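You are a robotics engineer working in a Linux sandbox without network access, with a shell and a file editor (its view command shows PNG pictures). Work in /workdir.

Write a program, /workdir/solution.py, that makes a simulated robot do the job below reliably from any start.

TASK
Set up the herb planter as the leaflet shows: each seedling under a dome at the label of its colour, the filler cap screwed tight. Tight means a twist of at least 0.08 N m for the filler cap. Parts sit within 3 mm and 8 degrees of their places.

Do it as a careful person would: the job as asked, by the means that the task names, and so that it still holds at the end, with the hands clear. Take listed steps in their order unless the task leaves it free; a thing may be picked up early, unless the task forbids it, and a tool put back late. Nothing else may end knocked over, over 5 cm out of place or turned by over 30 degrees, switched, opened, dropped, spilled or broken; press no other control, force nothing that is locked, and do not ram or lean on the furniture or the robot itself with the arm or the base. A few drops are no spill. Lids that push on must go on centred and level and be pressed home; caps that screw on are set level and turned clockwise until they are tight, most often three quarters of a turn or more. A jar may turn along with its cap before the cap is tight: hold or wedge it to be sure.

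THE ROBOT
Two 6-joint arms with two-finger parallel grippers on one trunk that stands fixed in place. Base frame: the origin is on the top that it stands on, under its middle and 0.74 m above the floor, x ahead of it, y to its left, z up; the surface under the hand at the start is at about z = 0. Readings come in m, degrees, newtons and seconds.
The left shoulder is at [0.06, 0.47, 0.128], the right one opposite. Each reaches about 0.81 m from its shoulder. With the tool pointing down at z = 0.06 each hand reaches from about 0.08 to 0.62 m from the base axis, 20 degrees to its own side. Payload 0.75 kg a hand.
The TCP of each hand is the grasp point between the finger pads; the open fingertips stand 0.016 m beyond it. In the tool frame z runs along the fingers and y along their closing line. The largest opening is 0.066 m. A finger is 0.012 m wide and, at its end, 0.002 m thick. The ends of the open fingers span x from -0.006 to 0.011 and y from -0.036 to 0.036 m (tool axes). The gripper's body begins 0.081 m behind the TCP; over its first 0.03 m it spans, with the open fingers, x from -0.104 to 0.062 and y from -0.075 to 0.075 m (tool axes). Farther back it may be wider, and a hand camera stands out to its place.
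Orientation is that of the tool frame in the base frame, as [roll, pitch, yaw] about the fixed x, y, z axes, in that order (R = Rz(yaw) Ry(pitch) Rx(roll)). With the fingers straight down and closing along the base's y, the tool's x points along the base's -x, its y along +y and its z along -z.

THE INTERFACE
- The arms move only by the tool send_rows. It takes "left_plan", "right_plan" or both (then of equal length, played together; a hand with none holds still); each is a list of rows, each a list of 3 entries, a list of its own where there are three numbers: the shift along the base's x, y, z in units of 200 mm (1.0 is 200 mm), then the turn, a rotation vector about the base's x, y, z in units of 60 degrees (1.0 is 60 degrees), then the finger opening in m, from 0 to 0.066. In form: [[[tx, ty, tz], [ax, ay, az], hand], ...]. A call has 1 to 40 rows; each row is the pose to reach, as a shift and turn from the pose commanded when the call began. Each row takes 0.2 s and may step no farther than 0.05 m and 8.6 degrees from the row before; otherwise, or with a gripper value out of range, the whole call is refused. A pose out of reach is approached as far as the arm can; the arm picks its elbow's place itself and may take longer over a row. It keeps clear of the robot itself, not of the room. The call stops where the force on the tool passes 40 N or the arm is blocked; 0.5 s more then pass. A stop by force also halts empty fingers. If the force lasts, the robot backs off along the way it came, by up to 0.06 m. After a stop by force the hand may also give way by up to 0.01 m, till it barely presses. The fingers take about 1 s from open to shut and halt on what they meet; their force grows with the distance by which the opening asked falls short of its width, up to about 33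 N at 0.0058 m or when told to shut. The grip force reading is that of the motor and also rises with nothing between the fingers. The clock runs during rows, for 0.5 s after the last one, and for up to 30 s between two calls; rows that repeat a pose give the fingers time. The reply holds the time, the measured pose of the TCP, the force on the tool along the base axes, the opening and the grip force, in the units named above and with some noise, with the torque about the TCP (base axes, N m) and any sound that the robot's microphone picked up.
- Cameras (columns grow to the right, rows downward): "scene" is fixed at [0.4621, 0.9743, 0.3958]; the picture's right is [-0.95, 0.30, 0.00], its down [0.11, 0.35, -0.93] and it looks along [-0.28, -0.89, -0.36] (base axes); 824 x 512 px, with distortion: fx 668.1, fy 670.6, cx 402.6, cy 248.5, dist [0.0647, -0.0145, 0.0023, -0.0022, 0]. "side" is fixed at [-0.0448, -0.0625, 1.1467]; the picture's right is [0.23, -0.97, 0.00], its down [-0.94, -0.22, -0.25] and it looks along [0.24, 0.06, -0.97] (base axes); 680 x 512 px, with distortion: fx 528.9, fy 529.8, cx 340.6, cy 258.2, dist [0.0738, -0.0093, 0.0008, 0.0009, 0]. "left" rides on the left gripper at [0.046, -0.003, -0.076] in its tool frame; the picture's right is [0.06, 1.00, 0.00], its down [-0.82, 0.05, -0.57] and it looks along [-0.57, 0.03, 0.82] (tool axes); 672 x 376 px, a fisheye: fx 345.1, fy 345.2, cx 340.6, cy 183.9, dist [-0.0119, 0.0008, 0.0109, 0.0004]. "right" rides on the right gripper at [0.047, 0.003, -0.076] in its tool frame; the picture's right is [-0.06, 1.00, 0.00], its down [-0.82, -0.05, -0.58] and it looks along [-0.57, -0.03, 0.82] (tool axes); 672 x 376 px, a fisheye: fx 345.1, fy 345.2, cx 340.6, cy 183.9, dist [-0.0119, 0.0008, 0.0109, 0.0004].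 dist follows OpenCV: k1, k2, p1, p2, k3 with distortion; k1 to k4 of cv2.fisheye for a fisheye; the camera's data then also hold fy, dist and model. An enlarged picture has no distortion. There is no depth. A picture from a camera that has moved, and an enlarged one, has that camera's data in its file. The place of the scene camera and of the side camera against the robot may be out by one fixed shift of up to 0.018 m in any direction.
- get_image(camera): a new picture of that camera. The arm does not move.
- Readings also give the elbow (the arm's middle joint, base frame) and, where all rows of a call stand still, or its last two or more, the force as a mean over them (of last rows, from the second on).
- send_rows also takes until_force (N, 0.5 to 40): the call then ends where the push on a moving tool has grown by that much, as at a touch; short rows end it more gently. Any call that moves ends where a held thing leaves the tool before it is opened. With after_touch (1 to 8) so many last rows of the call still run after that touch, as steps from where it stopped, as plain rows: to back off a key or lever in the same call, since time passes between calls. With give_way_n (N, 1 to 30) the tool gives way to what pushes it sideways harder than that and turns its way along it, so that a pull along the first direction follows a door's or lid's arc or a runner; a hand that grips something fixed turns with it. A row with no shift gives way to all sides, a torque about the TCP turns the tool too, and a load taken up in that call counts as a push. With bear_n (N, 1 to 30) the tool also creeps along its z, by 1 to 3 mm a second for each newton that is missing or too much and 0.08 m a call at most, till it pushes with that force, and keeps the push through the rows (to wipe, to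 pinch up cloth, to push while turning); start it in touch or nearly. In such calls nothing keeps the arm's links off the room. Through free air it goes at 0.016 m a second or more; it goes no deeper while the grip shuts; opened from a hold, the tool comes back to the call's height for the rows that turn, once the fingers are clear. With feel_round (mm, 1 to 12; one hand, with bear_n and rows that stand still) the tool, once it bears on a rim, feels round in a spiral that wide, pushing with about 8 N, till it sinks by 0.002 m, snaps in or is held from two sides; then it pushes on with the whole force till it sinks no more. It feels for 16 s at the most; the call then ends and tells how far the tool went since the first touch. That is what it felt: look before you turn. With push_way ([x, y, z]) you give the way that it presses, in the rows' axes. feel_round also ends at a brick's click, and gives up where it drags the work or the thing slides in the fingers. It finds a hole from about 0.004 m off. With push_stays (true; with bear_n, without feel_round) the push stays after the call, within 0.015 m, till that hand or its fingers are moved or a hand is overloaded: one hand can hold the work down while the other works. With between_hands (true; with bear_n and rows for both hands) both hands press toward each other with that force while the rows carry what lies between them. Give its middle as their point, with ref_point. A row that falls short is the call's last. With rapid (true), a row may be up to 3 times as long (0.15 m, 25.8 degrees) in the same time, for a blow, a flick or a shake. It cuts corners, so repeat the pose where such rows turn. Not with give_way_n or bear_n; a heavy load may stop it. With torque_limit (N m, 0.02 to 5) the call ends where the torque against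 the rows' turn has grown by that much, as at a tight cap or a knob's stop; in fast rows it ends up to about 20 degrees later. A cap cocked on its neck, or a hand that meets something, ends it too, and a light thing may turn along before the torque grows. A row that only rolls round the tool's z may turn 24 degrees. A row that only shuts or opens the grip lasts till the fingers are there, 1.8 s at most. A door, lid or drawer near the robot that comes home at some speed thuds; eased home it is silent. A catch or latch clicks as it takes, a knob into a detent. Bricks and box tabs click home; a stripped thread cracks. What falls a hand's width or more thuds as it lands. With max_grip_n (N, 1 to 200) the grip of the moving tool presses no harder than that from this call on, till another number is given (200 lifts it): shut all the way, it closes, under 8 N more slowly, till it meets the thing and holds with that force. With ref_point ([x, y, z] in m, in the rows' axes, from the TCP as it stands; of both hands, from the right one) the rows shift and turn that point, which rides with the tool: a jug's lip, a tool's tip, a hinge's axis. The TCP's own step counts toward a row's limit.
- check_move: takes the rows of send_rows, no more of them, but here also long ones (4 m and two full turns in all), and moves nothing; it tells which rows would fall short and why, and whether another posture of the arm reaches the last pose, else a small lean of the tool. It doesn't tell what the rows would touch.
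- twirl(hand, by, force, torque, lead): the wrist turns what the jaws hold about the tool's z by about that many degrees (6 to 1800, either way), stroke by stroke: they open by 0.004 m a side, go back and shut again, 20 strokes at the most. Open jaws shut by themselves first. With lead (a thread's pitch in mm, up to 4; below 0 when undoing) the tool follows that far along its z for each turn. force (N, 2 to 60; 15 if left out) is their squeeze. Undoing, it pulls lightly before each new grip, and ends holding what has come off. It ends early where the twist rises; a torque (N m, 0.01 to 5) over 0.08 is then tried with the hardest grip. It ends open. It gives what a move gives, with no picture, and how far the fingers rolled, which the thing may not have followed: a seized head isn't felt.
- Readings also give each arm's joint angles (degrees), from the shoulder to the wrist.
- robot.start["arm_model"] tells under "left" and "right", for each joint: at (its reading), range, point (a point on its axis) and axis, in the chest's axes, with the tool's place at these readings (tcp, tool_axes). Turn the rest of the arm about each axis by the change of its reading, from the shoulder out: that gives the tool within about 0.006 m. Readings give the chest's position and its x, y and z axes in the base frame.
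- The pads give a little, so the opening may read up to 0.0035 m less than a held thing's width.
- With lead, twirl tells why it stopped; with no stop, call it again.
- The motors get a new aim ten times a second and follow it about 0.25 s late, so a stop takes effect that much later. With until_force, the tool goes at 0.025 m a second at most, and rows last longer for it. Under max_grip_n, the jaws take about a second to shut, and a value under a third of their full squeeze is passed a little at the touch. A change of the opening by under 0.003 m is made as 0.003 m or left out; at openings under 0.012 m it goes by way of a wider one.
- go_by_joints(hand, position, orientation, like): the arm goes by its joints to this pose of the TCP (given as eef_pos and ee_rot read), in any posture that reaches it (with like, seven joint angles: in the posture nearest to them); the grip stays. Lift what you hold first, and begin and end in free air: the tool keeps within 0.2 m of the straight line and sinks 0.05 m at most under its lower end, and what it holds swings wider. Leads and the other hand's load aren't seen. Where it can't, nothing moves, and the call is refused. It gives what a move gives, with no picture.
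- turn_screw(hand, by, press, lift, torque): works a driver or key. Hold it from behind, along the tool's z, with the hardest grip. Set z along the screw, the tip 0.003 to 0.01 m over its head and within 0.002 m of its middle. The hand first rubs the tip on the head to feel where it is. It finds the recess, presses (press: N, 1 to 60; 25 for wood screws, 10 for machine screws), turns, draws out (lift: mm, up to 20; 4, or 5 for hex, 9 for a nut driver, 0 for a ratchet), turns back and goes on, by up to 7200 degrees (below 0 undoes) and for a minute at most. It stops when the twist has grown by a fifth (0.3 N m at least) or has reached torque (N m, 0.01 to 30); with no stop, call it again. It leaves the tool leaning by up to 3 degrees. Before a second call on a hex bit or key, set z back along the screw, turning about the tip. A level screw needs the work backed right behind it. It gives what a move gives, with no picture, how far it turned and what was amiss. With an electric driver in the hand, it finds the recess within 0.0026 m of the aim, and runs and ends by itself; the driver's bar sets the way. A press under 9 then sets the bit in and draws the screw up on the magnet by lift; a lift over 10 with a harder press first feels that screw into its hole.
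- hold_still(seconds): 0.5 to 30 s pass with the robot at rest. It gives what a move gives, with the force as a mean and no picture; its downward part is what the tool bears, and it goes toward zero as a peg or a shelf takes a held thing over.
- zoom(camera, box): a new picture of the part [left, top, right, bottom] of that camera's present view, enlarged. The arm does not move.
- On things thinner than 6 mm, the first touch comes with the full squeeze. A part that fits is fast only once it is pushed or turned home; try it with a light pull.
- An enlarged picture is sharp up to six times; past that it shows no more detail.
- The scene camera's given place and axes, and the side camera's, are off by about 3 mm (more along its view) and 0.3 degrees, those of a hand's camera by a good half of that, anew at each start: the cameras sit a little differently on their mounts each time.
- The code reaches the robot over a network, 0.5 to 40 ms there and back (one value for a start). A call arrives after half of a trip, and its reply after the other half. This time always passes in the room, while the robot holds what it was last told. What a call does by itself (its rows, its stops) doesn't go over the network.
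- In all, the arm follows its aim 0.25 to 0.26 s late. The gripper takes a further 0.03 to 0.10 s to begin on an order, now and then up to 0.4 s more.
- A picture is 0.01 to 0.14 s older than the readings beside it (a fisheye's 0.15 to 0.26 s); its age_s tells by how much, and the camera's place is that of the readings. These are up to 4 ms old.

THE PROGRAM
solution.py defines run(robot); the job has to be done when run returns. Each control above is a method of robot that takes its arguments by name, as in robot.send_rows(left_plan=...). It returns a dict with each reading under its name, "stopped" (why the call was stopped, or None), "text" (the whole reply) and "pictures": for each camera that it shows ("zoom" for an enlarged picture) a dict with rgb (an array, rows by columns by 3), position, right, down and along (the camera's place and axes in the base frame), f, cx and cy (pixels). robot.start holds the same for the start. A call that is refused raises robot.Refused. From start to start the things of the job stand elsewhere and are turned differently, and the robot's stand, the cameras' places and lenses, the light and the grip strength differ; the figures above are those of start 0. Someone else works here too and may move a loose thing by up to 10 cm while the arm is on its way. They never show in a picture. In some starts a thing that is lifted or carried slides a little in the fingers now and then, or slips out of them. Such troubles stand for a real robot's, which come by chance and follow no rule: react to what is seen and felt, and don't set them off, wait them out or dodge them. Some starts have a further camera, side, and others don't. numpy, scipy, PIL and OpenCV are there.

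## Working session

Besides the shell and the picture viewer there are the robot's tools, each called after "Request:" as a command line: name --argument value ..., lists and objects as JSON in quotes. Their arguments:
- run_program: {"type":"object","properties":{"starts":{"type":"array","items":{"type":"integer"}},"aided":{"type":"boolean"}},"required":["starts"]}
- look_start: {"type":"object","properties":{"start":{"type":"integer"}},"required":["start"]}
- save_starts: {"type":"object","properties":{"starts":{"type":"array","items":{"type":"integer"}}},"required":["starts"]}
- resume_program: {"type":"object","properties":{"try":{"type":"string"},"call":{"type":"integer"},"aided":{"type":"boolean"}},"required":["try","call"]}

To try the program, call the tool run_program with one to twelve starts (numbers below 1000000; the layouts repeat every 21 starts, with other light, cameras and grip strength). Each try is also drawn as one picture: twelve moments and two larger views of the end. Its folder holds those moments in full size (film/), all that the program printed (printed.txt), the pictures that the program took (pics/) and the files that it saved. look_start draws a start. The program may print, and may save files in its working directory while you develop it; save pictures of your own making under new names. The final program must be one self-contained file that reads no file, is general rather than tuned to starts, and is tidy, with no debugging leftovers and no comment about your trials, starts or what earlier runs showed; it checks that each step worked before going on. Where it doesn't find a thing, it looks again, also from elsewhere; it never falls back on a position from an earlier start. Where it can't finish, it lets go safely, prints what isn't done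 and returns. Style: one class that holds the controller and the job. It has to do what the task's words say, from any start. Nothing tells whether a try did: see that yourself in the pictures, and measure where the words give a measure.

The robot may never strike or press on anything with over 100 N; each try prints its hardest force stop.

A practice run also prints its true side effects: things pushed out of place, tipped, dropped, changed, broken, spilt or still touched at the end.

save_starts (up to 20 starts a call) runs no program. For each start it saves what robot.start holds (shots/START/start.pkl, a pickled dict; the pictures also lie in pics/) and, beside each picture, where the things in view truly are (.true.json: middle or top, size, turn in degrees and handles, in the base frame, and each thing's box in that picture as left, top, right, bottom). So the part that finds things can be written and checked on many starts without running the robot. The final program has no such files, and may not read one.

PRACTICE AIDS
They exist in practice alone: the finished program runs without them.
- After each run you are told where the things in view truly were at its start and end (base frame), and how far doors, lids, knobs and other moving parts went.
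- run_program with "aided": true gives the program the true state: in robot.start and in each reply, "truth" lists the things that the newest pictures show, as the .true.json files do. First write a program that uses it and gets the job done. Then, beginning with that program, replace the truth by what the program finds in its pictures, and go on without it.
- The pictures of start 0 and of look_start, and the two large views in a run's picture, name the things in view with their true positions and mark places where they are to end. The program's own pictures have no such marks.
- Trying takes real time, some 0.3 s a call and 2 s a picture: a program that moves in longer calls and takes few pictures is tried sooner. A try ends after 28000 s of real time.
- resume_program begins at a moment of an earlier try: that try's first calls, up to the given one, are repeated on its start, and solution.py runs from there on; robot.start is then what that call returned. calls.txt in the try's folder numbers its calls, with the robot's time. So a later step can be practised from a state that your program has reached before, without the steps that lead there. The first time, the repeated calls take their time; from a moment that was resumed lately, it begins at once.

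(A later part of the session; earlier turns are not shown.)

```bash
cd /workdir && cat src/d_arm.py src/e_ways.py
```

```text
# ------------------------------------------------------------------ the arms

HANDS = ("left", "right")
OTHER = dict(zip(HANDS, HANDS[::-1]))
SIDE = dict(left=1, right=-1)
UPPER_ARM, FOREARM, HAND_LENGTH, ELBOW_SET = 0.30594, 0.3, 0.1998, 11.31 * DEG
FLANGE = frame([HAND_LENGTH, 0, 0], [[0, 0, 1], [0, 1, 0], [-1, 0, 0]])
JOINT_LOW = np.array([-150, -95, 27, -100, 14, -169]) * DEG
JOINT_HIGH = np.array([150, 66, 168, 100, 121, 169]) * DEG
# How far each joint's reading may be from the truth: a fixed part, a part that grows with its load, and its play.
JOINT_ERROR = np.array([1.5, 1.5, 1.5, 4, 4, 4, 0.01, 0.3, 0.3, 0.3, 0.3, 0.01, 0.04, 0.05, 0.05, 0.08, 0.08, 0.08]) * DEG
# How far a joint's command must lead it to bear its load, and further to turn it: fixed, and for a unit of load.
SAG = np.array([[0, 0, -0.35, 0, 0, 0], [0, 0.79, 0, 1.0, 0.5, 0]]) * DEG
FRICTION = np.array([[0.15, 0.37, 0.42, 0.1, 0.15, 0.15], [0, 0.4, 0, 0.27, 0.6, 0]]) * DEG
LEAD_ERROR = np.array([0.03, 0.15, 0.12, 0.05, 0.08, 0.03, 0.05, 0.1, 0.08, 0.05, 0.06, 0.05]) * DEG
EASE_OFF = np.array([0, 0.8, 0.6, 0, 0, 0])  # the share of that further lead that is taken back against creep
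SWING = np.array([0.5, 0.4, 0.35, 0.15, 0.2, 0.1])  # about how far the hand goes for a radian of each joint
RELAY_COST = 1.5
WIDE_OPEN = 0.066
SIGHT = 20 * DEG  # from the fingers' direction to the middle of what the hand's camera sees past them


def joint(axis, angle, ahead=0.0):
    """Frames that stand ahead along x and are turned about one axis."""
    T = np.tile(frame([ahead, 0, 0]), np.shape(angle) + (1, 1))
    i, j = (axis + 1) % 3, (axis + 2) % 3
    T[..., i, i] = T[..., j, j] = np.cos(angle)
    T[..., j, i], T[..., i, j] = np.sin(angle), -np.sin(angle)
    return T


def links(q):
    """The frames after each joint and that of the tool, from the shoulder, for one posture or an array."""
    q = np.moveaxis(q, -1, 0)
    frames = [joint(2, q[0])]
    for turn in (joint(1, q[1] + ELBOW_SET - np.pi / 2), joint(1, q[2] - ELBOW_SET, UPPER_ARM), joint(0, q[3], FOREARM),
                 joint(1, q[4]), joint(0, q[5]), FLANGE):
        frames.append(frames[-1] @ turn)
    return frames


def forward(q):
    """The tool's frame, and its motion (in its own axes) for each joint's turn."""
    *frames, T = links(q)
    axes = np.array([F[:3, k] for F, k in zip(frames, (2, 1, 1, 0, 1, 0))])
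    arms = T[:3, 3] - np.array(frames)[:, :3, 3]
    return T, np.hstack([np.cross(axes, arms) @ T[:3, :3], axes @ T[:3, :3]]).T


def inverse(T):
    """The joint angles, elbow up, for one tool frame or an array; out of reach the elbow is straight."""
    x, y, z = np.moveaxis(T[..., :3, 3] - HAND_LENGTH * T[..., :3, 2], -1, 0)
    waist, r = np.arctan2(y, x), np.hypot(x, y)
    bend = np.arccos(np.clip((r * r + z * z - UPPER_ARM ** 2 - FOREARM ** 2) / (2 * UPPER_ARM * FOREARM), -1, 1))
    upper = np.arctan2(r, z) - np.arctan2(FOREARM * np.sin(bend), UPPER_ARM + FOREARM * np.cos(bend))
    forearm = (joint(2, waist) @ joint(1, upper + bend - np.pi / 2))[..., :3, :3]
    M = np.swapaxes(forearm, -1, -2) @ T[..., :3, :3] @ FLANGE[:3, :3].T
    return np.stack([waist, upper - ELBOW_SET, bend + ELBOW_SET, np.arctan2(M[..., 1, 0], -M[..., 2, 0]),
                     np.arccos(np.clip(M[..., 0, 0], -1, 1)), np.arctan2(M[..., 0, 1], M[..., 0, 2])], -1)


def strain(q):
    """A cost that grows as a joint nears the end of its range, and is infinite past it."""
    room = np.minimum(q - JOINT_LOW, JOINT_HIGH - q) / (np.array([10, 10, 22, 20, 10, 12]) * DEG)
    return np.where(room > 0, np.maximum(1 - room, 0) ** 2, np.inf).sum(-1)


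def leverage(q):
    """Each joint's load from the arm's weight, as a lever in units of 0.3 m."""
    T, J = forward(q)
    lever = T[2, :3] @ (J[:3] + np.cross(J[3:].T, [0, 0, -0.092]).T) / 0.3
    lever[1] -= UPPER_ARM * np.sin(q[1] + ELBOW_SET)
    return lever


def raised(q, height, radius):
    """The posture with the hand turned as in q, its wrist at least that high and at most that far out."""
    T = links(q)[-1]
    wrist = T[:3, 3] - HAND_LENGTH * T[:3, 2]
    z, r = max(wrist[2], height), np.hypot(*wrist[:2])
    radius = min(r, radius, np.sqrt(max(0.58 ** 2 - z * z, 0.04)))
    return np.clip(inverse(moved(T, np.r_[wrist[:2] * radius / r, z] - wrist)), JOINT_LOW, JOINT_HIGH)


def finger_frames(opening):
    return [(finger, frame([0, side * opening / 2, 0])) for finger, side in zip(FINGERS, (1, -1))]


def hand_points(opening):
    return np.vstack([PALM["points"]] + [apply(T, finger["points"]) for finger, T in finger_frames(opening)])


def carried(frames, points):
    """Points that ride on each of an array of frames."""
    return np.swapaxes(frames[..., :3, :3] @ points.T + frames[..., :3, 3:], -1, -2)


def clearance(points, obstacles, enough=0.04):
    """For each row of points, the least distance to the obstacles (shape, frame) and the walls, up to enough."""
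    flat = points.reshape(-1, 3)
    distance = np.minimum(np.minimum(flat[:, 1] + 0.71, 0.74 - flat[:, 0]), enough)
    low, high = flat.min(0) - enough, flat.max(0) + enough
    for model, T in obstacles:
        extent = apply(T, model["corners"])
        lowest, highest = extent.min(0), extent.max(0)
        if (lowest > high).any() or (highest < low).any():
            continue
        near = np.flatnonzero(flat[:, 2] < highest[2] + enough)
        near = near[((flat[near] > lowest - enough) & (flat[near] < highest + enough)).all(1)]
        local = apply(inv(T), flat[near])
        for piece in model["solids"] if len(near) else ():
            height = (local @ piece["planes"][:, :3].T + piece["planes"][:, 3]).max(1)
            distance[near] = np.minimum(distance[near], height)
    return distance.reshape(points.shape[:-1]).min(-1)


def crowding(room, least, plenty):
    """A cost that grows from plenty of room and is infinite under the least."""
    return np.where(room < least, np.inf, np.maximum(1 - room / plenty, 0) ** 2)


def headroom(points, obstacles, floor=0.0):
    """The clearance of each row of points, also over a floor."""
    return np.minimum(clearance(points, obstacles), points[..., 2].min(-1) - floor)


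def eased(steps):
    """The shares of a way, starting and ending gently, with none longer than one in that many steps."""
    t = np.linspace(0, 1, int(1.5 * steps) + 2)[1:]
    return t * t * (3 - 2 * t)


def read_frame(reading, hand):
    return frame(reading[hand + "_eef_pos"],
                 Rotation.from_euler("xyz", reading[hand + "_ee_rot"], degrees=True).as_matrix())


# ------------------------------------------------------------------ how each part is found and handled

# The colour that gives a thing away, that patch's height and width (mm), and the share of its edges that must show.
CUES = {"deck": ("wood", 14, 90, 0.62), "tank": ("white", 35, 100, 0.62), "hood": ("white", 18, 30, 0.62),
        "stand": ("wood", 28, 60, 0.7), "tray": ("black", 24, 50, 0.6), "cap": ("blue", 14, 30, 0.65),
        "float": ("red", 55, 8, 0.65), "cup": ("black", 40, 50, 0.55), "dome": ("white", 66, 14, 0.65),
        "post": ("white", 80, 20, 0.55), "sleeve": ("white", 34, 30, 0.55), "leaflet": ("white", 0, 100, 0.4),
        **{herb: (herb, 46, 12, 0.5) for herb in HERBS}}
# How many turns about its own z leave a thing the same; round things count as 24.
SYMMETRY = {"deck": 1, "hood": 1, "leaflet": 1, "tank": 2, "tray": 2, "post": 2, "stand": 4}
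# How far from upright a part that fell may lean on something, and how far it is tipped when it lies (degrees).
FALLS = {"cup": (35, 72.4), "dome": (35, 90), "cap": (45, 90), "float": (45, 96.8), "post": (45, 90),
         **{herb: (35, 81.8) for herb in HERBS}}
LOOSE = ("stand", "hood", "tray", "cap", "float", *HERBS, *(f"{kind} {k}" for kind in ("cup", "dome") for k in (1, 2, 3)))
# The first views of the left hand, mirrored for the right: the point (x, y) and distance (m), slant and bearing.
SURVEY = ((0.43, 0, 0.4, 20, 0), (0.25, 0, 0.36, 10, 0), (0.36, 0, 0.36, 35, 90), (0.33, 0, 0.34, 25, -45),
          *((x, y, 0.34, 25, 0) for x, y in ((0.4, 0.36), (0.26, 0.3), (0.12, 0.26), (0.54, 0.4), (0.38, 0.56))))
GRID = [(x, y, 0.03) for y in (-0.5, -0.3, -0.1, 0.1, 0.3, 0.5) for x in (0.12, 0.3, 0.48)]  # for a further search
# How far a thing may have gone unnoticed: standing, in the fingers (tool axes), and the planter as a whole.
NUDGE, SLIP, SHOVE = spread((6, 6, 2), (2, 2, 4)), spread((3, 1, 4), (2, 6, 2)), spread((6, 6, 0.1), (0.02, 0.02, 2))
SWAY = spread(0.1, (1.2, 1.2, 0.6))  # the post's play in its socket
WEIGHT = {"deck": 0.21, "hood": 0.12}  # against that of the arm; the other parts weigh next to nothing
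DECK_TOP = 0.078
SAFE_HEIGHT = 0.18  # above all things; the arms keep to it while one is not found
FINGERTIP = np.array([3.5, 0, 17]) * MM
TIGHT, CAP_PITCH = 0.13, 3.3  # the twist that the cap must stand (N m), and how far it sinks in a turn (mm)


def handling(kind, floor, width, force, entry, rise, slack, twist=0.0, at=(0, 0)):
    """How a part is gripped and fitted. floor is the lowest that the fingers go on it, and width its measure along
    y, or along x and y if both serve. It meets its seat entry above home, where it may be slack off the middle,
    and is free at rise (all mm). Where it sticks it is twisted to and fro by twist degrees."""
    count = SYMMETRY.get(kind, 24)
    grips = []
    for lean in np.arange(-75, 76, 7.5) * DEG:
        axes = tool_axes(0, lean)
        x, _, z = (FINGERS[0]["points"] @ axes.T).T / MM
        back = axes[0] @ [3.5 + np.clip(lean / (8 * DEG), -2, 2), 0, 17]
        if abs(lean) > 35 * DEG:  # the fingertips must not reach the table under a part that lies on it
            back = np.sign(lean) * ((np.sign(lean) * x).max() - min(np.min(width) / 3, 6))
        for yaw in np.arange(0, 360 / count, 180 / np.size(width)) * DEG:
            grips.append(frame(np.array([*at, 0]) * MM, yaw=yaw) @ frame(np.array([-back, 0, floor - z.min()]) * MM, axes))
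    return dict(grips=np.array(grips), turns=joint(2, np.arange(count) * 2 * np.pi / count), width=np.multiply(width, MM),
                opening=min(WIDE_OPEN, (np.max(width) + 20) * MM), force=force, entry=entry * MM, rise=rise * MM,
                slack=slack * MM, twist=twist * DEG, point=np.array([*at, floor + 5]) * MM,
                hover=SHAPES[kind]["high"][2] + (22 - floor) * MM)


HANDLING = {"float": handling("float", 69, 7.8, 25, 26, 78, 1.2),
            "deck": handling("deck", 18, 26, 200, 23, 45, 1.5, 0.4, SOCKET),
            "cap": handling("cap", 3, 33.2, 20, 6, 30, 1.2),
            "cup": handling("cup", 41.5, 51.4, 15, 10, 50, 2.0),
            "dome": handling("dome", 58.5, 14, 20, 9, 55, 1.5),
            "post": handling("post", 132, (20, 12), 200, 27, 45, 1.2, 2.0),
            "hood": handling("hood", 15.5, (34, 26), 200, 26, 42, 1.2, 2.0),
            **{herb: handling(herb, 46, 38.2, 15, 10, 58, 2.0) for herb in HERBS}}


def seat(at, height):
    return frame(np.array([*at, height]) * MM)


def resting(kind, lean, stride):
    """Poses of a thing on the table's origin, tipped by lean and turned in steps of stride (degrees)."""
    if not lean:
        return joint(2, np.arange(0, 360 / SYMMETRY.get(kind, 360), stride) * DEG)
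    tipped = frame(R=rot([lean * DEG, 0, 0]))
    return joint(2, np.arange(0, 360, stride) * DEG) @ moved(tipped, -UP * apply(tipped, SHAPES[kind]["corners"])[:, 2].min())


def hull_mask(view, things):
    """The pixels that things (shape, pose in the camera's axes) cover."""
    mask = np.zeros(view["rgb"].shape[:2], np.uint8)
    for model, pose in things:
        for piece in model["solids"]:
            points = apply(pose, piece["skin"])
            points = points[points[:, 2] > 0.01]
            if len(points) > 2:
                cv2.fillConvexPoly(mask, cv2.convexHull(project(view["lens"], points).astype(np.int32)), 1)
    return cv2.dilate(mask, np.ones((7, 7), np.uint8)) > 0


def on_level(view, eye, pixels, height):
    """Where the rays of pixels, from a camera at frame eye, meet a level plane."""
    way = rays(view["lens"], pixels) @ eye[:3, :3].T
    return eye[:3, 3] + way * (eye[2, 3] - height) / np.maximum(-way[..., 2:], 1e-3)


def cue_spots(view, eye, kind, height, known):
    """Places at a height where a patch of a thing's colour shows that the known things do not explain."""
    colour, _, width, _ = CUES[kind]
    rows, columns = view["rgb"].shape[:2]
    grid = on_level(view, eye, np.stack(np.meshgrid(np.arange(2, columns, 4), np.arange(2, rows, 4)), -1), height)
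    inside = ((grid[..., :2] > TABLE[0]) & (grid[..., :2] < TABLE[1])).all(-1)
    inside &= np.linalg.norm(grid - eye[:3, 3], axis=-1) < 0.62
    patch = colour_map(view, COLOUR_ID[colour]) * ~hull_mask(view, known)
    patch *= cv2.resize(inside.astype(np.float32), (columns, rows))
    size = 0.3 * width * MM * view["lens"]["f"] / (1.15 * (eye[2, 3] - height))
    heat = cv2.GaussianBlur(patch, (0, 0), size) - 0.5 * cv2.GaussianBlur(patch, (0, 0), 3 * size)
    for _ in range(6 if width < 20 else 4):
        _, peak, _, pixel = cv2.minMaxLoc(heat)
        if peak < 0.15:
            return
        cv2.circle(heat, pixel, int(4 * size + 6), 0, -1)
        yield on_level(view, eye, pixel, height)


def sweep(view, eye, model, poses, reach):
    """Shifts each of a model's poses over the table to where its outline fits best; the best come first."""
    stride = max(3 * MM, reach / 12)
    line_up = np.arange(-reach, reach + 1e-6, stride)
    shifts = np.stack(np.meshgrid(line_up, line_up, 0), -1).reshape(-1, 3)
    rng, lens, found = np.random.default_rng(0), view["lens"], []
    for T in poses:
        pose = inv(eye) @ T
        _, P, D, inner, outer, length = contour(model, inv(pose)[:3, 3], lens["f"])
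        length = length * (inner != outer)
        pick = rng.choice(len(P), 70, p=length / length.sum())
        X = apply(pose, P[pick])
        normal = unit(project(lens, apply(pose, P[pick] + D[pick] * 1e-4)) - project(lens, X))[:, ::-1] * [-1, 1]
        gap = max(1.5, 0.8 * stride * lens["f"] / np.linalg.norm(X.mean(0)))
        score = outline_score(view, project(lens, X + (shifts @ eye[:3, :3])[:, None]), normal, inner[pick], gap)
        found.append((score.max() / len(pick), moved(T, shifts[score.argmax()])))
    return sorted(found, key=lambda entry: -entry[0])


def band_colour(view, pose):
    """Which herb's colour the band of a seedling at this pose has."""
    eye = inv(pose)[:3, 3]
    angles = np.arctan2(eye[1], eye[0]) + np.linspace(-0.9, 0.9, 15)
    band = np.stack([19.1 * np.cos(angles), 19.1 * np.sin(angles), np.full(15, 46.0)], 1) * MM
    pixels = project(view["lens"], apply(pose, band))[None]
    votes = [sample(colour_map(view, COLOUR_ID[herb]), pixels).mean() for herb in HERBS]
    return HERBS[np.argmax(votes)] if max(votes) > 0.35 else None
```

```bash
cd /workdir && sed -n 1,290p src/f_planter.py
```

```text
class Planter:
    """The controller and the job.

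    All that is known is kept as a tree of frames (arm bases, hands, cameras, things) with one covariance, so
    that each picture corrects both the things' places and the arms' own errors. A step that goes wrong raises
    RuntimeError; the job then looks again and tries anew.
    """

    def __init__(self, robot):
        self.robot, self.nodes, self.cov, self.arms = robot, {}, np.zeros((0, 0)), {}
        self.floor, self.labels, self.shapes = SAFE_HEIGHT, None, dict(SHAPES)
        self.gone, self.searches, self.done = set(), {}, []
        self.fixtures = [(MAST, np.eye(4))]
        for hand in HANDS:
            shoulder = frame(robot.start["chest position"] + np.array([0.06, 0.47 * SIDE[hand], 0]))
            mount = inv(read_frame(robot.start, hand)) @ camera_frame(robot.start["pictures"][hand])
            self.arms[hand] = dict(shoulder=shoulder, mount=mount, q=np.zeros(6), error=np.zeros(18), lead=np.zeros(12),
                                   lead_cov=np.zeros((18, 18)), opening=WIDE_OPEN, gain=np.ones(3), holds=None,
                                   mishaps=[])
            self.fixtures.append((ARM_BASE, frame(shoulder[:3, 3] * [1, 1, 0])))
            self.add(hand + " base", "table", shoulder, spread((8, 2.5, 2), (0.15, 0.3, 0.01)))
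            self.add(hand, hand + " base", np.eye(4), np.diag(JOINT_ERROR ** 2))
            self.add(hand + " camera", hand, mount, spread(1.9, 0.2))
        self.read(robot.start)
        for hand in HANDS:
            self.guess_command(hand)

    # -------------------------------------------------------------- what is known

    def add(self, name, parent, pose, cov, kind=None):
        """Enters a frame that rides on its parent and is known within cov."""
        if name not in self.nodes:
            size = len(self.cov)
            self.cov = np.pad(self.cov, (0, len(cov)))
            self.nodes[name] = dict(at=slice(size, size + len(cov)), J=np.eye(6))
        node = self.nodes[name]
        node.update(parent=parent, pose=pose, kind=kind, shape=self.shapes.get(kind))
        self.cov[node["at"]] = self.cov[:, node["at"]] = 0
        self.cov[node["at"], node["at"]] = cov

    def place(self, name):
        return np.eye(4) if name == "table" else self.place(self.nodes[name]["parent"]) @ self.nodes[name]["pose"]

    def things(self):
        """The things whose place is known."""
        return [name for name, node in self.nodes.items() if node["kind"] and self.nodes[self.root(name)]["kind"]]

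    def root(self, name):
        """The thing on the table, or in a hand, that a thing rides on."""
        parent = self.nodes[name]["parent"]
        return name if parent in ("table", *HANDS) else self.root(parent)

    def relation(self, a, b):
        """The pose of b in a's axes, and how it changes with the errors of all frames."""
        T, H = self.place(b), np.zeros((6, len(self.cov)))
        for name, sign in ((a, -1), (b, 1)):
            while name != "table":
                node = self.nodes[name]
                H[:, node["at"]] += sign * adjoint(inv(T) @ self.place(name)) @ node["J"]
                name = node["parent"]
        return inv(self.place(a)) @ T, H

    def attach(self, name, parent):
        """Lets a thing ride on another from now on."""
        node = self.nodes[name]
        node["pose"], H = self.relation(parent, name)
        node["parent"] = parent
        self.cov[node["at"]] = H @ self.cov
        self.cov[:, node["at"]] = self.cov @ H.T

    def turn_frame(self, name, angle):
        """Turns the frame of a thing that looks the same either way."""
        node, A = self.nodes[name], adjoint(frame(yaw=-angle))
        node["pose"] = node["pose"] @ frame(yaw=angle)
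        self.cov[node["at"]] = A @ self.cov[node["at"]]
        self.cov[:, node["at"]] = self.cov[:, node["at"]] @ A.T

    def loosen(self, name, cov):
        at = self.nodes[name]["at"]
        self.cov[at, at] += cov

    def correct(self, change):
        for name, node in self.nodes.items():
            if name in self.arms:
                self.arms[name]["error"] += change[node["at"]]
                self.pose_hand(name)
            else:
                node["pose"] = node["pose"] @ step(change[node["at"]])

    def observe(self, a, b, info, vector):
        """Takes in a measurement of b's motion against a, given as information matrix and vector."""
        before, total = self.relation(a, b)[0], np.zeros(len(self.cov))
        for _ in range(3):
            T, H = self.relation(a, b)
            gain = self.cov @ H.T @ np.linalg.inv(np.eye(6) + info @ H @ self.cov @ H.T)
            change = gain @ (vector - info @ (motion(before, T) - H @ total)) - total
            self.correct(change)
            total += change
            if np.abs(change).max() < 2e-3:
                break
        self.cov -= gain @ info @ H @ self.cov
        self.cov = (self.cov + self.cov.T) / 2

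    def constrain(self, a, b, rows, offsets, deviations):
        """Takes in that b's motion against a, along each of rows, is about that offset."""
        weighted = np.array(rows, float).T / np.square(deviations)
        self.observe(a, b, weighted @ rows, weighted @ offsets)

    def doubt(self, a, b):
        """The greatest standard deviation of b's origin against a across b's z, and its bearing."""
        H = self.relation(a, b)[1][:2]
        values, axes = np.linalg.eigh(H @ self.cov @ H.T)
        x, y = self.place(b)[:2, :2] @ axes[:, 1]
        return np.sqrt(values[1]), np.arctan2(y, x)

    def slip(self, name):
        """How far a held part may slide between the fingertips and swing about them, in its own axes."""
        tool = inv(self.nodes[name]["pose"])
        return centred(SLIP, apply(tool, FINGERTIP), tool[:3, :3])

    def nudge(self, name):
        """How far a standing or lying thing may have gone unnoticed, in its own axes."""
        return centred(NUDGE, (0, 0, 0), self.place(name)[:3, :3].T)

    def pose_hand(self, hand):
        arm, node = self.arms[hand], self.nodes[hand]
        offset, sag, play = arm["error"].reshape(3, 6)
        arm["bias"] = offset + sag * arm["lever"] + play
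        node["pose"], J = forward(arm["q"] + arm["bias"])
        node["J"] = np.hstack([J, J * arm["lever"], J])

    def read(self, reply):
        """Takes in the readings; what was known of a joint's play fades as the joint turns."""
        for hand, arm in self.arms.items():
            arm["tool"] = read_frame(reply, hand)
            q = inverse(inv(arm["shoulder"]) @ arm["tool"])
            kept = np.exp(-np.maximum(np.abs(q - arm["q"]) - 0.1 * DEG, 0) / (4 * DEG))
            at = np.arange(12, 18) + self.nodes[hand]["at"].start
            self.cov[at] *= kept[:, None]
            self.cov[:, at] *= kept
            self.cov[at, at] += (1 - kept ** 2) * JOINT_ERROR[12:] ** 2
            arm["error"][12:] *= kept
            arm.update(q=q, lever=leverage(q), width=reply[hand + "_grip_width"])
            self.pose_hand(hand)

    # -------------------------------------------------------------- room to move

    def posture(self, hand, tools):
        """The joint readings at which the tool truly is at these frames."""
        return inverse(inv(self.place(hand + " base")) @ tools) - self.arms[hand]["bias"]

    def body(self, hand, q):
        """The frames of upper arm, forearm and tool at these joint readings."""
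        frames = links(q + self.arms[hand]["bias"])
        return [self.place(hand + " base") @ frames[k] for k in (1, 2, -1)]

    def arm_shapes(self, hand):
        upper, fore, tool = self.body(hand, self.arms[hand]["q"])
        fingers = [(finger, tool @ T) for finger, T in finger_frames(self.arms[hand]["width"])]
        return [(LINK, upper), (LINK, fore), (PALM, tool)] + fingers

    def standing(self, without=()):
        return [(self.nodes[name]["shape"], self.place(name)) for name in self.things() if name not in without]

    def bulk(self, without):
        """All that is in the way but one thing; a lost thing counts as being where it was last."""
        return [(node["shape"], self.place(name)) for name, node in self.nodes.items()
                if node["shape"] and name != without] + self.fixtures

    def room(self, hand, q):
        """How near the arm, with what it holds, comes to anything at each of these postures."""
        arm = self.arms[hand]
        points = hand_points(arm["width"])
        if arm["holds"]:
            node = self.nodes[arm["holds"]]
            points = np.vstack([points, apply(node["pose"], node["shape"]["points"])])
        _, fore, tool = self.body(hand, q)
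        points = np.concatenate([carried(tool, points), carried(fore, LINK["points"])], -2)
        return headroom(points, self.bulk(arm["holds"]) + self.arm_shapes(OTHER[hand]), self.floor)

    def route(self, hand, goal, effort=0):
        """The postures to pass on the way to goal, and the room to spare on that way. If no plain way is free,
        that many bends of the best one are tried."""
        start, rng = self.arms[hand]["q"], np.random.default_rng(0)
        first, last = self.room(hand, np.array([start, goal]))

        def spare(via):
            path = np.vstack([np.linspace(a, b, 2 + int(np.abs(b - a) @ SWING / 0.02))
                              for a, b in zip([start, *via], [*via, goal])])
            gone = np.r_[0, np.cumsum(np.abs(np.diff(path, axis=0)) @ SWING)]
            wanted = np.minimum(np.minimum(first + 0.15 * gone, last + 0.15 * (gone[-1] - gone)) - 0.003, 0.025)
            return (self.room(hand, path) - wanted).min()

        ways = [[raised(start, height, radius), raised(goal, height, radius)]
                for height, radius in ((0.25, 1), (0.32, 1), (0.39, 1), (0.32, 0.36), (0.45, 0.33), (0.45, 0.22))]
        best, most = [], spare([])
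        for k in range(len(ways) + effort):
            if most >= 0:
                break
            if k < len(ways):
                via = ways[k]
            else:
                bend = rng.standard_normal((2, 6)) * rng.choice([0, 0.03, 0.08], (2, 1)) / SWING
                via = np.clip((best if len(best) else ways[0]) + bend, JOINT_LOW + 3 * DEG, JOINT_HIGH - 3 * DEG)
            room = spare(via)
            if room > most:
                best, most = via, room
        return [*best, goal], most

    # -------------------------------------------------------------- moving

    def call(self, control, **arguments):
        try:
            reply = getattr(self.robot, control)(**arguments)
        except self.robot.Refused as refusal:
            raise RuntimeError(f"{control} was refused: {refusal}") from None
        if "left_eef_pos" in reply:
            self.read(reply)
        return reply

    def leads(self, hand, q):
        """How far each joint's command must lead it to bear its load, and how much further to turn it."""
        arm = self.arms[hand]
        load = leverage(q) * (1 + (WEIGHT.get(arm["holds"], 0.02) if arm["holds"] else 0))
        return SAG[0] + SAG[1] * load + arm["lead"][:6], FRICTION[0] + FRICTION[1] * np.abs(load) + arm["lead"][6:]

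    def guess_command(self, hand):
        """Rows count from the commanded pose, which is not told: at the start and after a stop it is guessed."""
        arm = self.arms[hand]
        arm["command"], J = forward(arm["q"] + 0.7 * self.leads(hand, arm["q"])[0])
        J[:3] = arm["command"][:3, :3] @ J[:3]
        arm["lead_cov"] = np.diag(np.r_[np.zeros(6), LEAD_ERROR] ** 2)
        arm["lead_cov"][:6, :6] = (J * (np.array([0.2, 0.5, 0.3, 0.2, 0.25, 0.3]) * DEG) ** 2) @ J.T

    def learn_leads(self, hand, turned, missed, way):
        """Corrects the commanded pose and the leads by what the joints that were led fell short in free air."""
        arm, led = self.arms[hand], way != 0
        kept = np.r_[np.ones(6), np.full(12, np.exp(-np.abs(turned) @ SWING / 0.4))]
        arm["lead"] *= kept[6:]
        cov = arm["lead_cov"] * np.outer(kept, kept) + np.diag((1 - kept ** 2) * np.r_[np.zeros(6), LEAD_ERROR] ** 2)
        T, J = forward(arm["q"])
        to_joints = np.linalg.inv(np.vstack([T[:3, :3] @ J[:3], J[3:]]))[led]
        H = np.hstack([-to_joints, np.eye(6)[led], np.diag(way)[led]])
        expected = H @ cov @ H.T + to_joints @ spread(0.55, 0.15) @ to_joints.T + np.eye(led.sum()) * (0.04 * DEG) ** 2
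        expected *= max(1, missed[led] @ np.linalg.solve(expected, missed[led]) / 20)
        gain = cov @ H.T @ np.linalg.inv(expected)
        change = gain @ missed[led]
        arm["command"] = moved(arm["command"], change[:3]) @ frame(R=rot(change[3:6]))
        arm["lead"] += change[6:]
        arm["lead_cov"] = cov - gain @ H @ cov

    def send(self, hand, aims, **options):
        """Commands joint angles one after the other, as rows of the tool's poses; returns the last reply."""
        arm, tools = self.arms[hand], []
        for before, aim in zip([inverse(arm["command"]), *aims], aims):
            d = motion(*links(np.array([before, aim]))[-1])
            count = int(max(np.linalg.norm(d[:3]) / 0.042, np.linalg.norm(d[3:]) / (7.8 * DEG))) + 1
            tools += list(links(np.linspace(before, aim, count + 1)[1:])[-1])
        while tools:
            origin, rows = arm["command"], []
            while tools and len(rows) < 40:
                turn = rotvec(tools[0][:3, :3] @ origin[:3, :3].T)
                if np.linalg.norm(turn) > 160 * DEG:
                    break
                arm["command"] = tools.pop(0)
                shift = (arm["command"] - origin)[:3, 3]
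                rows.append([(shift / 0.2).tolist(), (turn / (60 * DEG)).tolist(), arm["opening"]])
            reply = self.call("send_rows", **{hand + "_plan": rows}, **options)
            if reply["stopped"] or "out of reach" in reply["text"]:
                self.guess_command(hand)
                if "torque_limit" in options and "torque" in str(reply["stopped"]):
                    return reply
                raise RuntimeError(f"the {hand} arm was stopped: {reply['stopped'] or 'out of reach'}")
        return reply

    def follow(self, hand, path, free=True, **options):
        """Moves through postures, leading each joint; in free air it learns from where the arm comes to rest."""
        start = reached = self.arms[hand]["q"]
        way, aims = np.zeros(6), []
        for q in path:
            turning = np.abs(q - reached) > 0.025 * DEG
            way, reached = np.where(turning, np.sign(q - reached), way), np.where(turning, q, reached)
            sag, friction = self.leads(hand, reached)
            aims.append(reached + sag + way * friction)
        reply = self.send(hand, aims + [aims[-1], aims[-1], aims[-1] - way * friction * EASE_OFF], **options)
        if free and way.any():
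            self.learn_leads(hand, reached - start, reached - self.arms[hand]["q"], way)
        return reply

    def travel(self, hand, goal):
```

```bash
cd /workdir && sed -n 291,540p src/f_planter.py
```

```text
        """Goes to a posture, over and round what is in the way."""
        corners, spare = self.route(hand, goal, effort=120)
        if spare < -0.012:
            raise RuntimeError(f"no free way for the {hand} arm")
        path, last = [], self.arms[hand]["q"]
        for corner in corners:
            turn = np.abs(corner - last)
            if turn.max() > 0.02 * DEG or corner is corners[-1]:
                steps = max(turn @ SWING / 0.05, np.sqrt(turn @ SWING / 0.005), turn.max() / (7 * DEG))
                path += [last + (corner - last) * share for share in eased(steps)]
                last = corner
        self.follow(hand, path)

    def steer(self, hand, goal, free=True):
        """Takes the tool straight to a frame nearby."""
        start = self.place(hand)
        d = motion(start, goal)
        shares = eased(max(np.linalg.norm(d[:3]) / 0.012, np.linalg.norm(d[3:]) / (5 * DEG)))
        self.follow(hand, self.posture(hand, np.array([start @ step(d * share) for share in shares])), free)

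    def settle(self, hand, goal, sideways, upward, tip=(0, 0, 0), free=True):
        """Steers to a frame till a point that rides on the tool is that near its place; returns what is missing."""
        before = 0
        for lenience in 1 + np.arange(6) / 4:
            self.steer(hand, goal, free)
            missing = apply(goal, tip) - apply(self.place(hand), tip)
            there = np.linalg.norm(missing[:2]) < sideways * lenience and abs(missing[2]) < upward * lenience
            blocked = not free and (missing[2] < -0.007 or max(missing[2], before) < -0.003)
            if there or blocked:
                break
            before = missing[2]
        return missing

    def grip(self, hand, opening, **options):
        """Opens or shuts the fingers, with the push taken off the joints."""
        arm = self.arms[hand]
        arm["opening"] = float(opening)
        self.send(hand, [arm["q"] + self.leads(hand, arm["q"])[0]] * (4 if opening else 9), **options)

    def park(self, hand):
        home = self.posture(hand, frame([0.28, 0.44 * SIDE[hand], 0.3], tool_axes(0)))
        if np.abs(home - self.arms[hand]["q"]).max() > 8 * DEG:
            self.travel(hand, home)

    def make_way(self, hand):
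        """Parks the other arm, and this one first if it bars that."""
        try:
            self.park(OTHER[hand])
        except RuntimeError:
            self.park(hand)
            self.park(OTHER[hand])

    # -------------------------------------------------------------- looking

    def look(self, hand, point=None, span=0.1):
        """A picture of the hand's camera; with a point, an enlarged one of that much around it."""
        arm = self.arms[hand]
        if point is None:
            picture = self.call("get_image", camera=hand)["pictures"][hand]
            gain = table_gain(picture["rgb"])
            arm["gain"] = arm["gain"] if gain is None else gain
        else:
            lens = self.robot.start["pictures"][hand]
            point, size = apply(inv(self.place(hand + " camera")), point), np.array(lens["rgb"].shape[1::-1])
            half = np.clip(span / 2 * lens["f"] / np.linalg.norm(point), 45, 180)
            middle = np.clip(project(lens, point), half, size - half)
            box = [int(value) for value in (*(middle - half), *(middle + half))]
            picture = self.call("zoom", camera=hand, box=box)["pictures"]["zoom"]
        return dict(rgb=(picture["rgb"] * arm["gain"]).astype(np.float32), glare=250 * arm["gain"], maps={},
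                    lens=picture, hand=hand, blur=1.0 if point is None else 1.5,
                    turn=inv(camera_frame(picture)) @ arm["tool"] @ arm["mount"])

    def eye(self, view):
        return self.place(view["hand"] + " camera") @ inv(view["turn"])

    def in_sight(self, view, things):
        """Of things (shape, place), those that a view may show, with their poses in its axes."""
        into, lens, near = inv(self.eye(view)), view["lens"], []
        field = np.hypot(lens["cx"], lens["cy"]) / lens["f"]
        for model, T in things:
            middle = apply(into @ T, model["middle"])
            distance = np.linalg.norm(middle)
            if distance < model["radius"] or np.arccos(middle[2] / distance) < field + np.arcsin(model["radius"] / distance):
                near.append((model, into @ T))
        return near

    def robot_shapes(self, view):
        return self.fixtures + self.arm_shapes(OTHER[view["hand"]]) + self.arm_shapes(view["hand"])[-2:]

    def measure(self, view, name, leeway):
        """Fits a thing in a view, allowing for that much more than is known of its place."""
        T, H = self.relation(view["hand"] + " camera", name)
        others = self.in_sight(view, self.standing([name]) + self.robot_shapes(view) + [(WALLS, np.eye(4))])
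        known = H @ self.cov @ H.T
        found = fit(view, self.nodes[name]["shape"], view["turn"] @ T, known + leeway, others)
        if found is None or found["edges"]["weight"].sum() < 14:
            return None
        soften = np.linalg.inv(np.eye(6) + 0.12 * found["info"] @ spread(0.15, 0.08)) * 0.12
        info, vector = soften @ found["info"], soften @ found["vector"]
        surprise = vector @ (np.linalg.solve(info + np.linalg.inv(spread(40, 30)), vector)
                             - np.linalg.solve(np.eye(6) + known @ info, known @ vector))
        return dict(found, info=info, vector=vector, surprise=surprise,
                    good=found["share"] > CUES[self.nodes[name]["kind"]][3])

    def track(self, view, name, leeway=None):
        """Corrects a thing's place from a view: True if it is seen, False if it is not where it should show, and
        None if the view does not show that place. With leeway it may have moved by that much."""
        found = self.measure(view, name, spread(0.4, 0.3))
        if found and leeway is not None:
            farther = self.measure(view, name, leeway)
            if farther and farther["share"] > found["share"] + 0.08:
                found = farther
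        if not found or not found["good"]:
            if found and found["share"] < 0.15 and found["shown"] > 0.7 and self.nodes[name]["parent"] == "table":
                self.gone.add(name)
            return found and False
        self.gone.discard(name)
        if found["surprise"] > 22:
            if leeway is None:
                return False
            self.loosen(name, leeway)
        self.observe(view["hand"] + " camera", name, found["info"], found["vector"])
        return True

    def find_tips(self, view):
        """Corrects the camera's place on the hand from the open fingertips."""
        T, H = self.relation(view["hand"] + " camera", view["hand"])
        found = fit(view, TIPS, view["turn"] @ T, H @ self.cov @ H.T + spread(0.3, 0.05))
        if found and found["share"] > 0.75:
            soften = np.linalg.inv(np.eye(6) + 0.3 * found["info"] @ spread((0.3, 0.2, 0.5), 0.2)) * 0.3
            self.observe(view["hand"] + " camera", view["hand"], soften @ found["info"], soften @ found["vector"])

    def viewpoint(self, hand, point, distance, slant, bearing, about):
        """A posture from which the camera sees a point past all things but those that the look is about, as near
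        to that distance, that slant from upright and that bearing as it can."""
        yaws, slants, distances = [a.ravel() for a in np.meshgrid(
            np.arange(24) * 15 * DEG, np.arange(-35, 76, 10) * DEG, distance * np.array([0.8, 1, 1.25, 1.6, 2.1]))]
        sights = np.stack([np.sin(slants) * np.cos(yaws), np.sin(slants) * np.sin(yaws), -np.cos(slants)], 1)
        eyes = point - sights * distances[:, None]
        tools = joint(2, yaws) @ joint(1, SIGHT - slants) @ frame(R=tool_axes(0))
        tools[:, :3, 3] = eyes - tools[:, :3, :3] @ self.nodes[hand + " camera"]["pose"][:3, 3]
        q = self.posture(hand, tools)
        cost = (strain(q) + 4 * np.log(distances / distance) ** 2 + ((np.abs(slants) - slant) / (25 * DEG)) ** 2
                + 0.6 * np.abs(q - self.arms[hand]["q"]) @ SWING)
        if bearing is not None:
            cost += 2 * np.sin(yaws - bearing) ** 2
        order = np.argsort(cost)[:np.isfinite(cost).sum()]
        screens = self.standing(about) + self.fixtures + self.arm_shapes(OTHER[hand])
        for some in np.array_split(order, len(order) // 25 + 1) if len(order) else ():
            lines = eyes[some, None] + (point - eyes[some, None]) * np.linspace(0, 0.9, 30)[:, None]
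            for k in some[(self.room(hand, q[some]) > 0.03) & (clearance(lines, screens) > 0.008)][:4]:
                if self.route(hand, q[k])[1] > -0.005:
                    return q[k]
        raise RuntimeError("no place to look from")

    def inspect(self, hand, point, distance, slant=25 * DEG, bearing=None, about=()):
        """Goes to where the hand's camera sees a point, and takes a picture."""
        posture = self.viewpoint(hand, np.array(point, float), distance, slant, bearing, about)
        self.arms[hand]["opening"] = WIDE_OPEN
        self.travel(hand, posture)
        return self.look(hand)

    def nearer_hand(self, point):
        """The empty hand on a point's side, with the other arm out of its way."""
        hand = min(HANDS, key=lambda hand: (bool(self.arms[hand]["holds"]), -SIDE[hand] * point[1]))
        self.make_way(hand)
        return hand

    # -------------------------------------------------------------- planning

    def shyness(self, hand, q):
        """A cost for postures that the robot, going by its readings, would find too near its mast, and for those
        like one in which the present step has gone wrong."""
        tools = self.arms[hand]["shoulder"] @ links(q)[-1]
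        cost = crowding(clearance(carried(tools, hand_points(WIDE_OPEN)), [(MAST, np.eye(4))]), 13 * MM, 25 * MM)
        for T in self.arms[hand]["mishaps"]:
            alike = np.exp(2 * (tools[:, :3, :3] * T[:3, :3]).sum((1, 2)) - 6)
            cost += 0.6 * alike * (np.linalg.norm(tools[:, :3, 3] - T[:3, 3], axis=1) < 0.12)
        return cost

    def grip_costs(self, hand, name, poses, careful):
        """The cost of each grip (or of the one it has), and the best turn for it, on a part at each of these poses."""
        model, how = self.nodes[name]["shape"], HANDLING[self.nodes[name]["kind"]]
        grips = inv(self.nodes[name]["pose"])[None] if self.arms[hand]["holds"] == name else how["grips"]
        tools = poses[:, None, None] @ how["turns"] @ grips[:, None]
        above = tools.copy()
        above[..., 2, 3] += max(how["rise"], how["hover"])
        q = self.posture(hand, tools)
        slant = np.arccos(np.clip(-tools[..., 2, 2], -1, 1))
        cost = strain(q) + 0.5 * strain(self.posture(hand, above)) + (slant / (40 * DEG)) ** 2 + (slant / (60 * DEG)) ** 6
        cost += 0.1 * np.abs(q[..., 5]) + 0.3 * (tools[..., 2, 0] < -0.1)
        for k, pose in enumerate(poses) if careful else ():
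            able = np.isfinite(cost[k])
            if able.any():
                others = self.bulk(name)
                fingers = carried(tools[k][able], hand_points(how["opening"])[len(PALM["points"]):])
                rest = np.concatenate([carried(tools[k][able], PALM["points"]),
                                       carried(self.body(hand, q[k][able])[1], LINK["points"])], 1)
                cost[k][able] += (crowding(headroom(fingers, others), 0.3 * MM, 6 * MM) + self.shyness(hand, q[k][able])
                                  + crowding(headroom(rest, others + [(model, pose)]), 5 * MM, 25 * MM))
        return cost.min(-1), cost.argmin(-1)

    def free_spots(self, name):
        """Poses on the table where a part could be put down; one that is tipped may also be laid down."""
        node = self.nodes[name]
        shifts = np.array([frame([x, y, 0]) for x in np.arange(0.08, 0.58, 0.03) for y in np.arange(-0.45, 0.46, 0.03)])
        spots = (shifts[:, None] @ resting(node["kind"], 0, 15)).reshape(-1, 4, 4)
        if node["kind"] in FALLS and tilt(self.place(name)) > 20 * DEG:
            lying = (shifts[:, None] @ resting(node["kind"], FALLS[node["kind"]][1], 30)).reshape(-1, 4, 4)
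            spots = np.vstack([spots, lying[::7]])
        points = node["shape"]["points"]
        points = points[np.unique((points / 0.025).round(), axis=0, return_index=True)[1]]
        return spots[clearance(carried(spots, points), self.bulk(name)) > 0.02]

    def plan(self, name, goal):
        """How to take a part to its goal, or else to a spot on the table from where it can be taken there: cost,
        hand, the tool's frame in the part's axes, and that spot."""
        ends = {hand: self.grip_costs(hand, name, np.array([self.place(name), goal]), True) for hand in HANDS}
        how = HANDLING[self.nodes[name]["kind"]]

        def way(cost, hand, grip, spot=None):
            return dict(cost=cost, hand=hand, hold=how["turns"][ends[hand][1][0, grip]] @ how["grips"][grip], spot=spot)

        best = min((way(cost, hand, grip) for hand in HANDS for grip, cost in enumerate(ends[hand][0].sum(0))),
                   key=lambda option: option["cost"])
        if best["cost"] < RELAY_COST + 1:
            return best
        spots = self.free_spots(name)

        def legs(poses, careful):
            totals = np.array([self.grip_costs(hand, name, poses, careful)[0][:, None] + ends[hand][0] for hand in HANDS])
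            return totals.min((0, 3)).sum(1) + RELAY_COST, totals[:, 0, 0]

        hopes = legs(spots, False)[0] if len(spots) else []
        for k in np.argsort(hopes)[:60]:
            if hopes[k] > best["cost"] - 0.3:
                break
            (cost,), first = legs(spots[k:k + 1], True)
            if cost < best["cost"]:
                side, grip = np.unravel_index(first.argmin(), first.shape)
                best = way(cost, HANDS[side], grip, spots[k])
        return best
```

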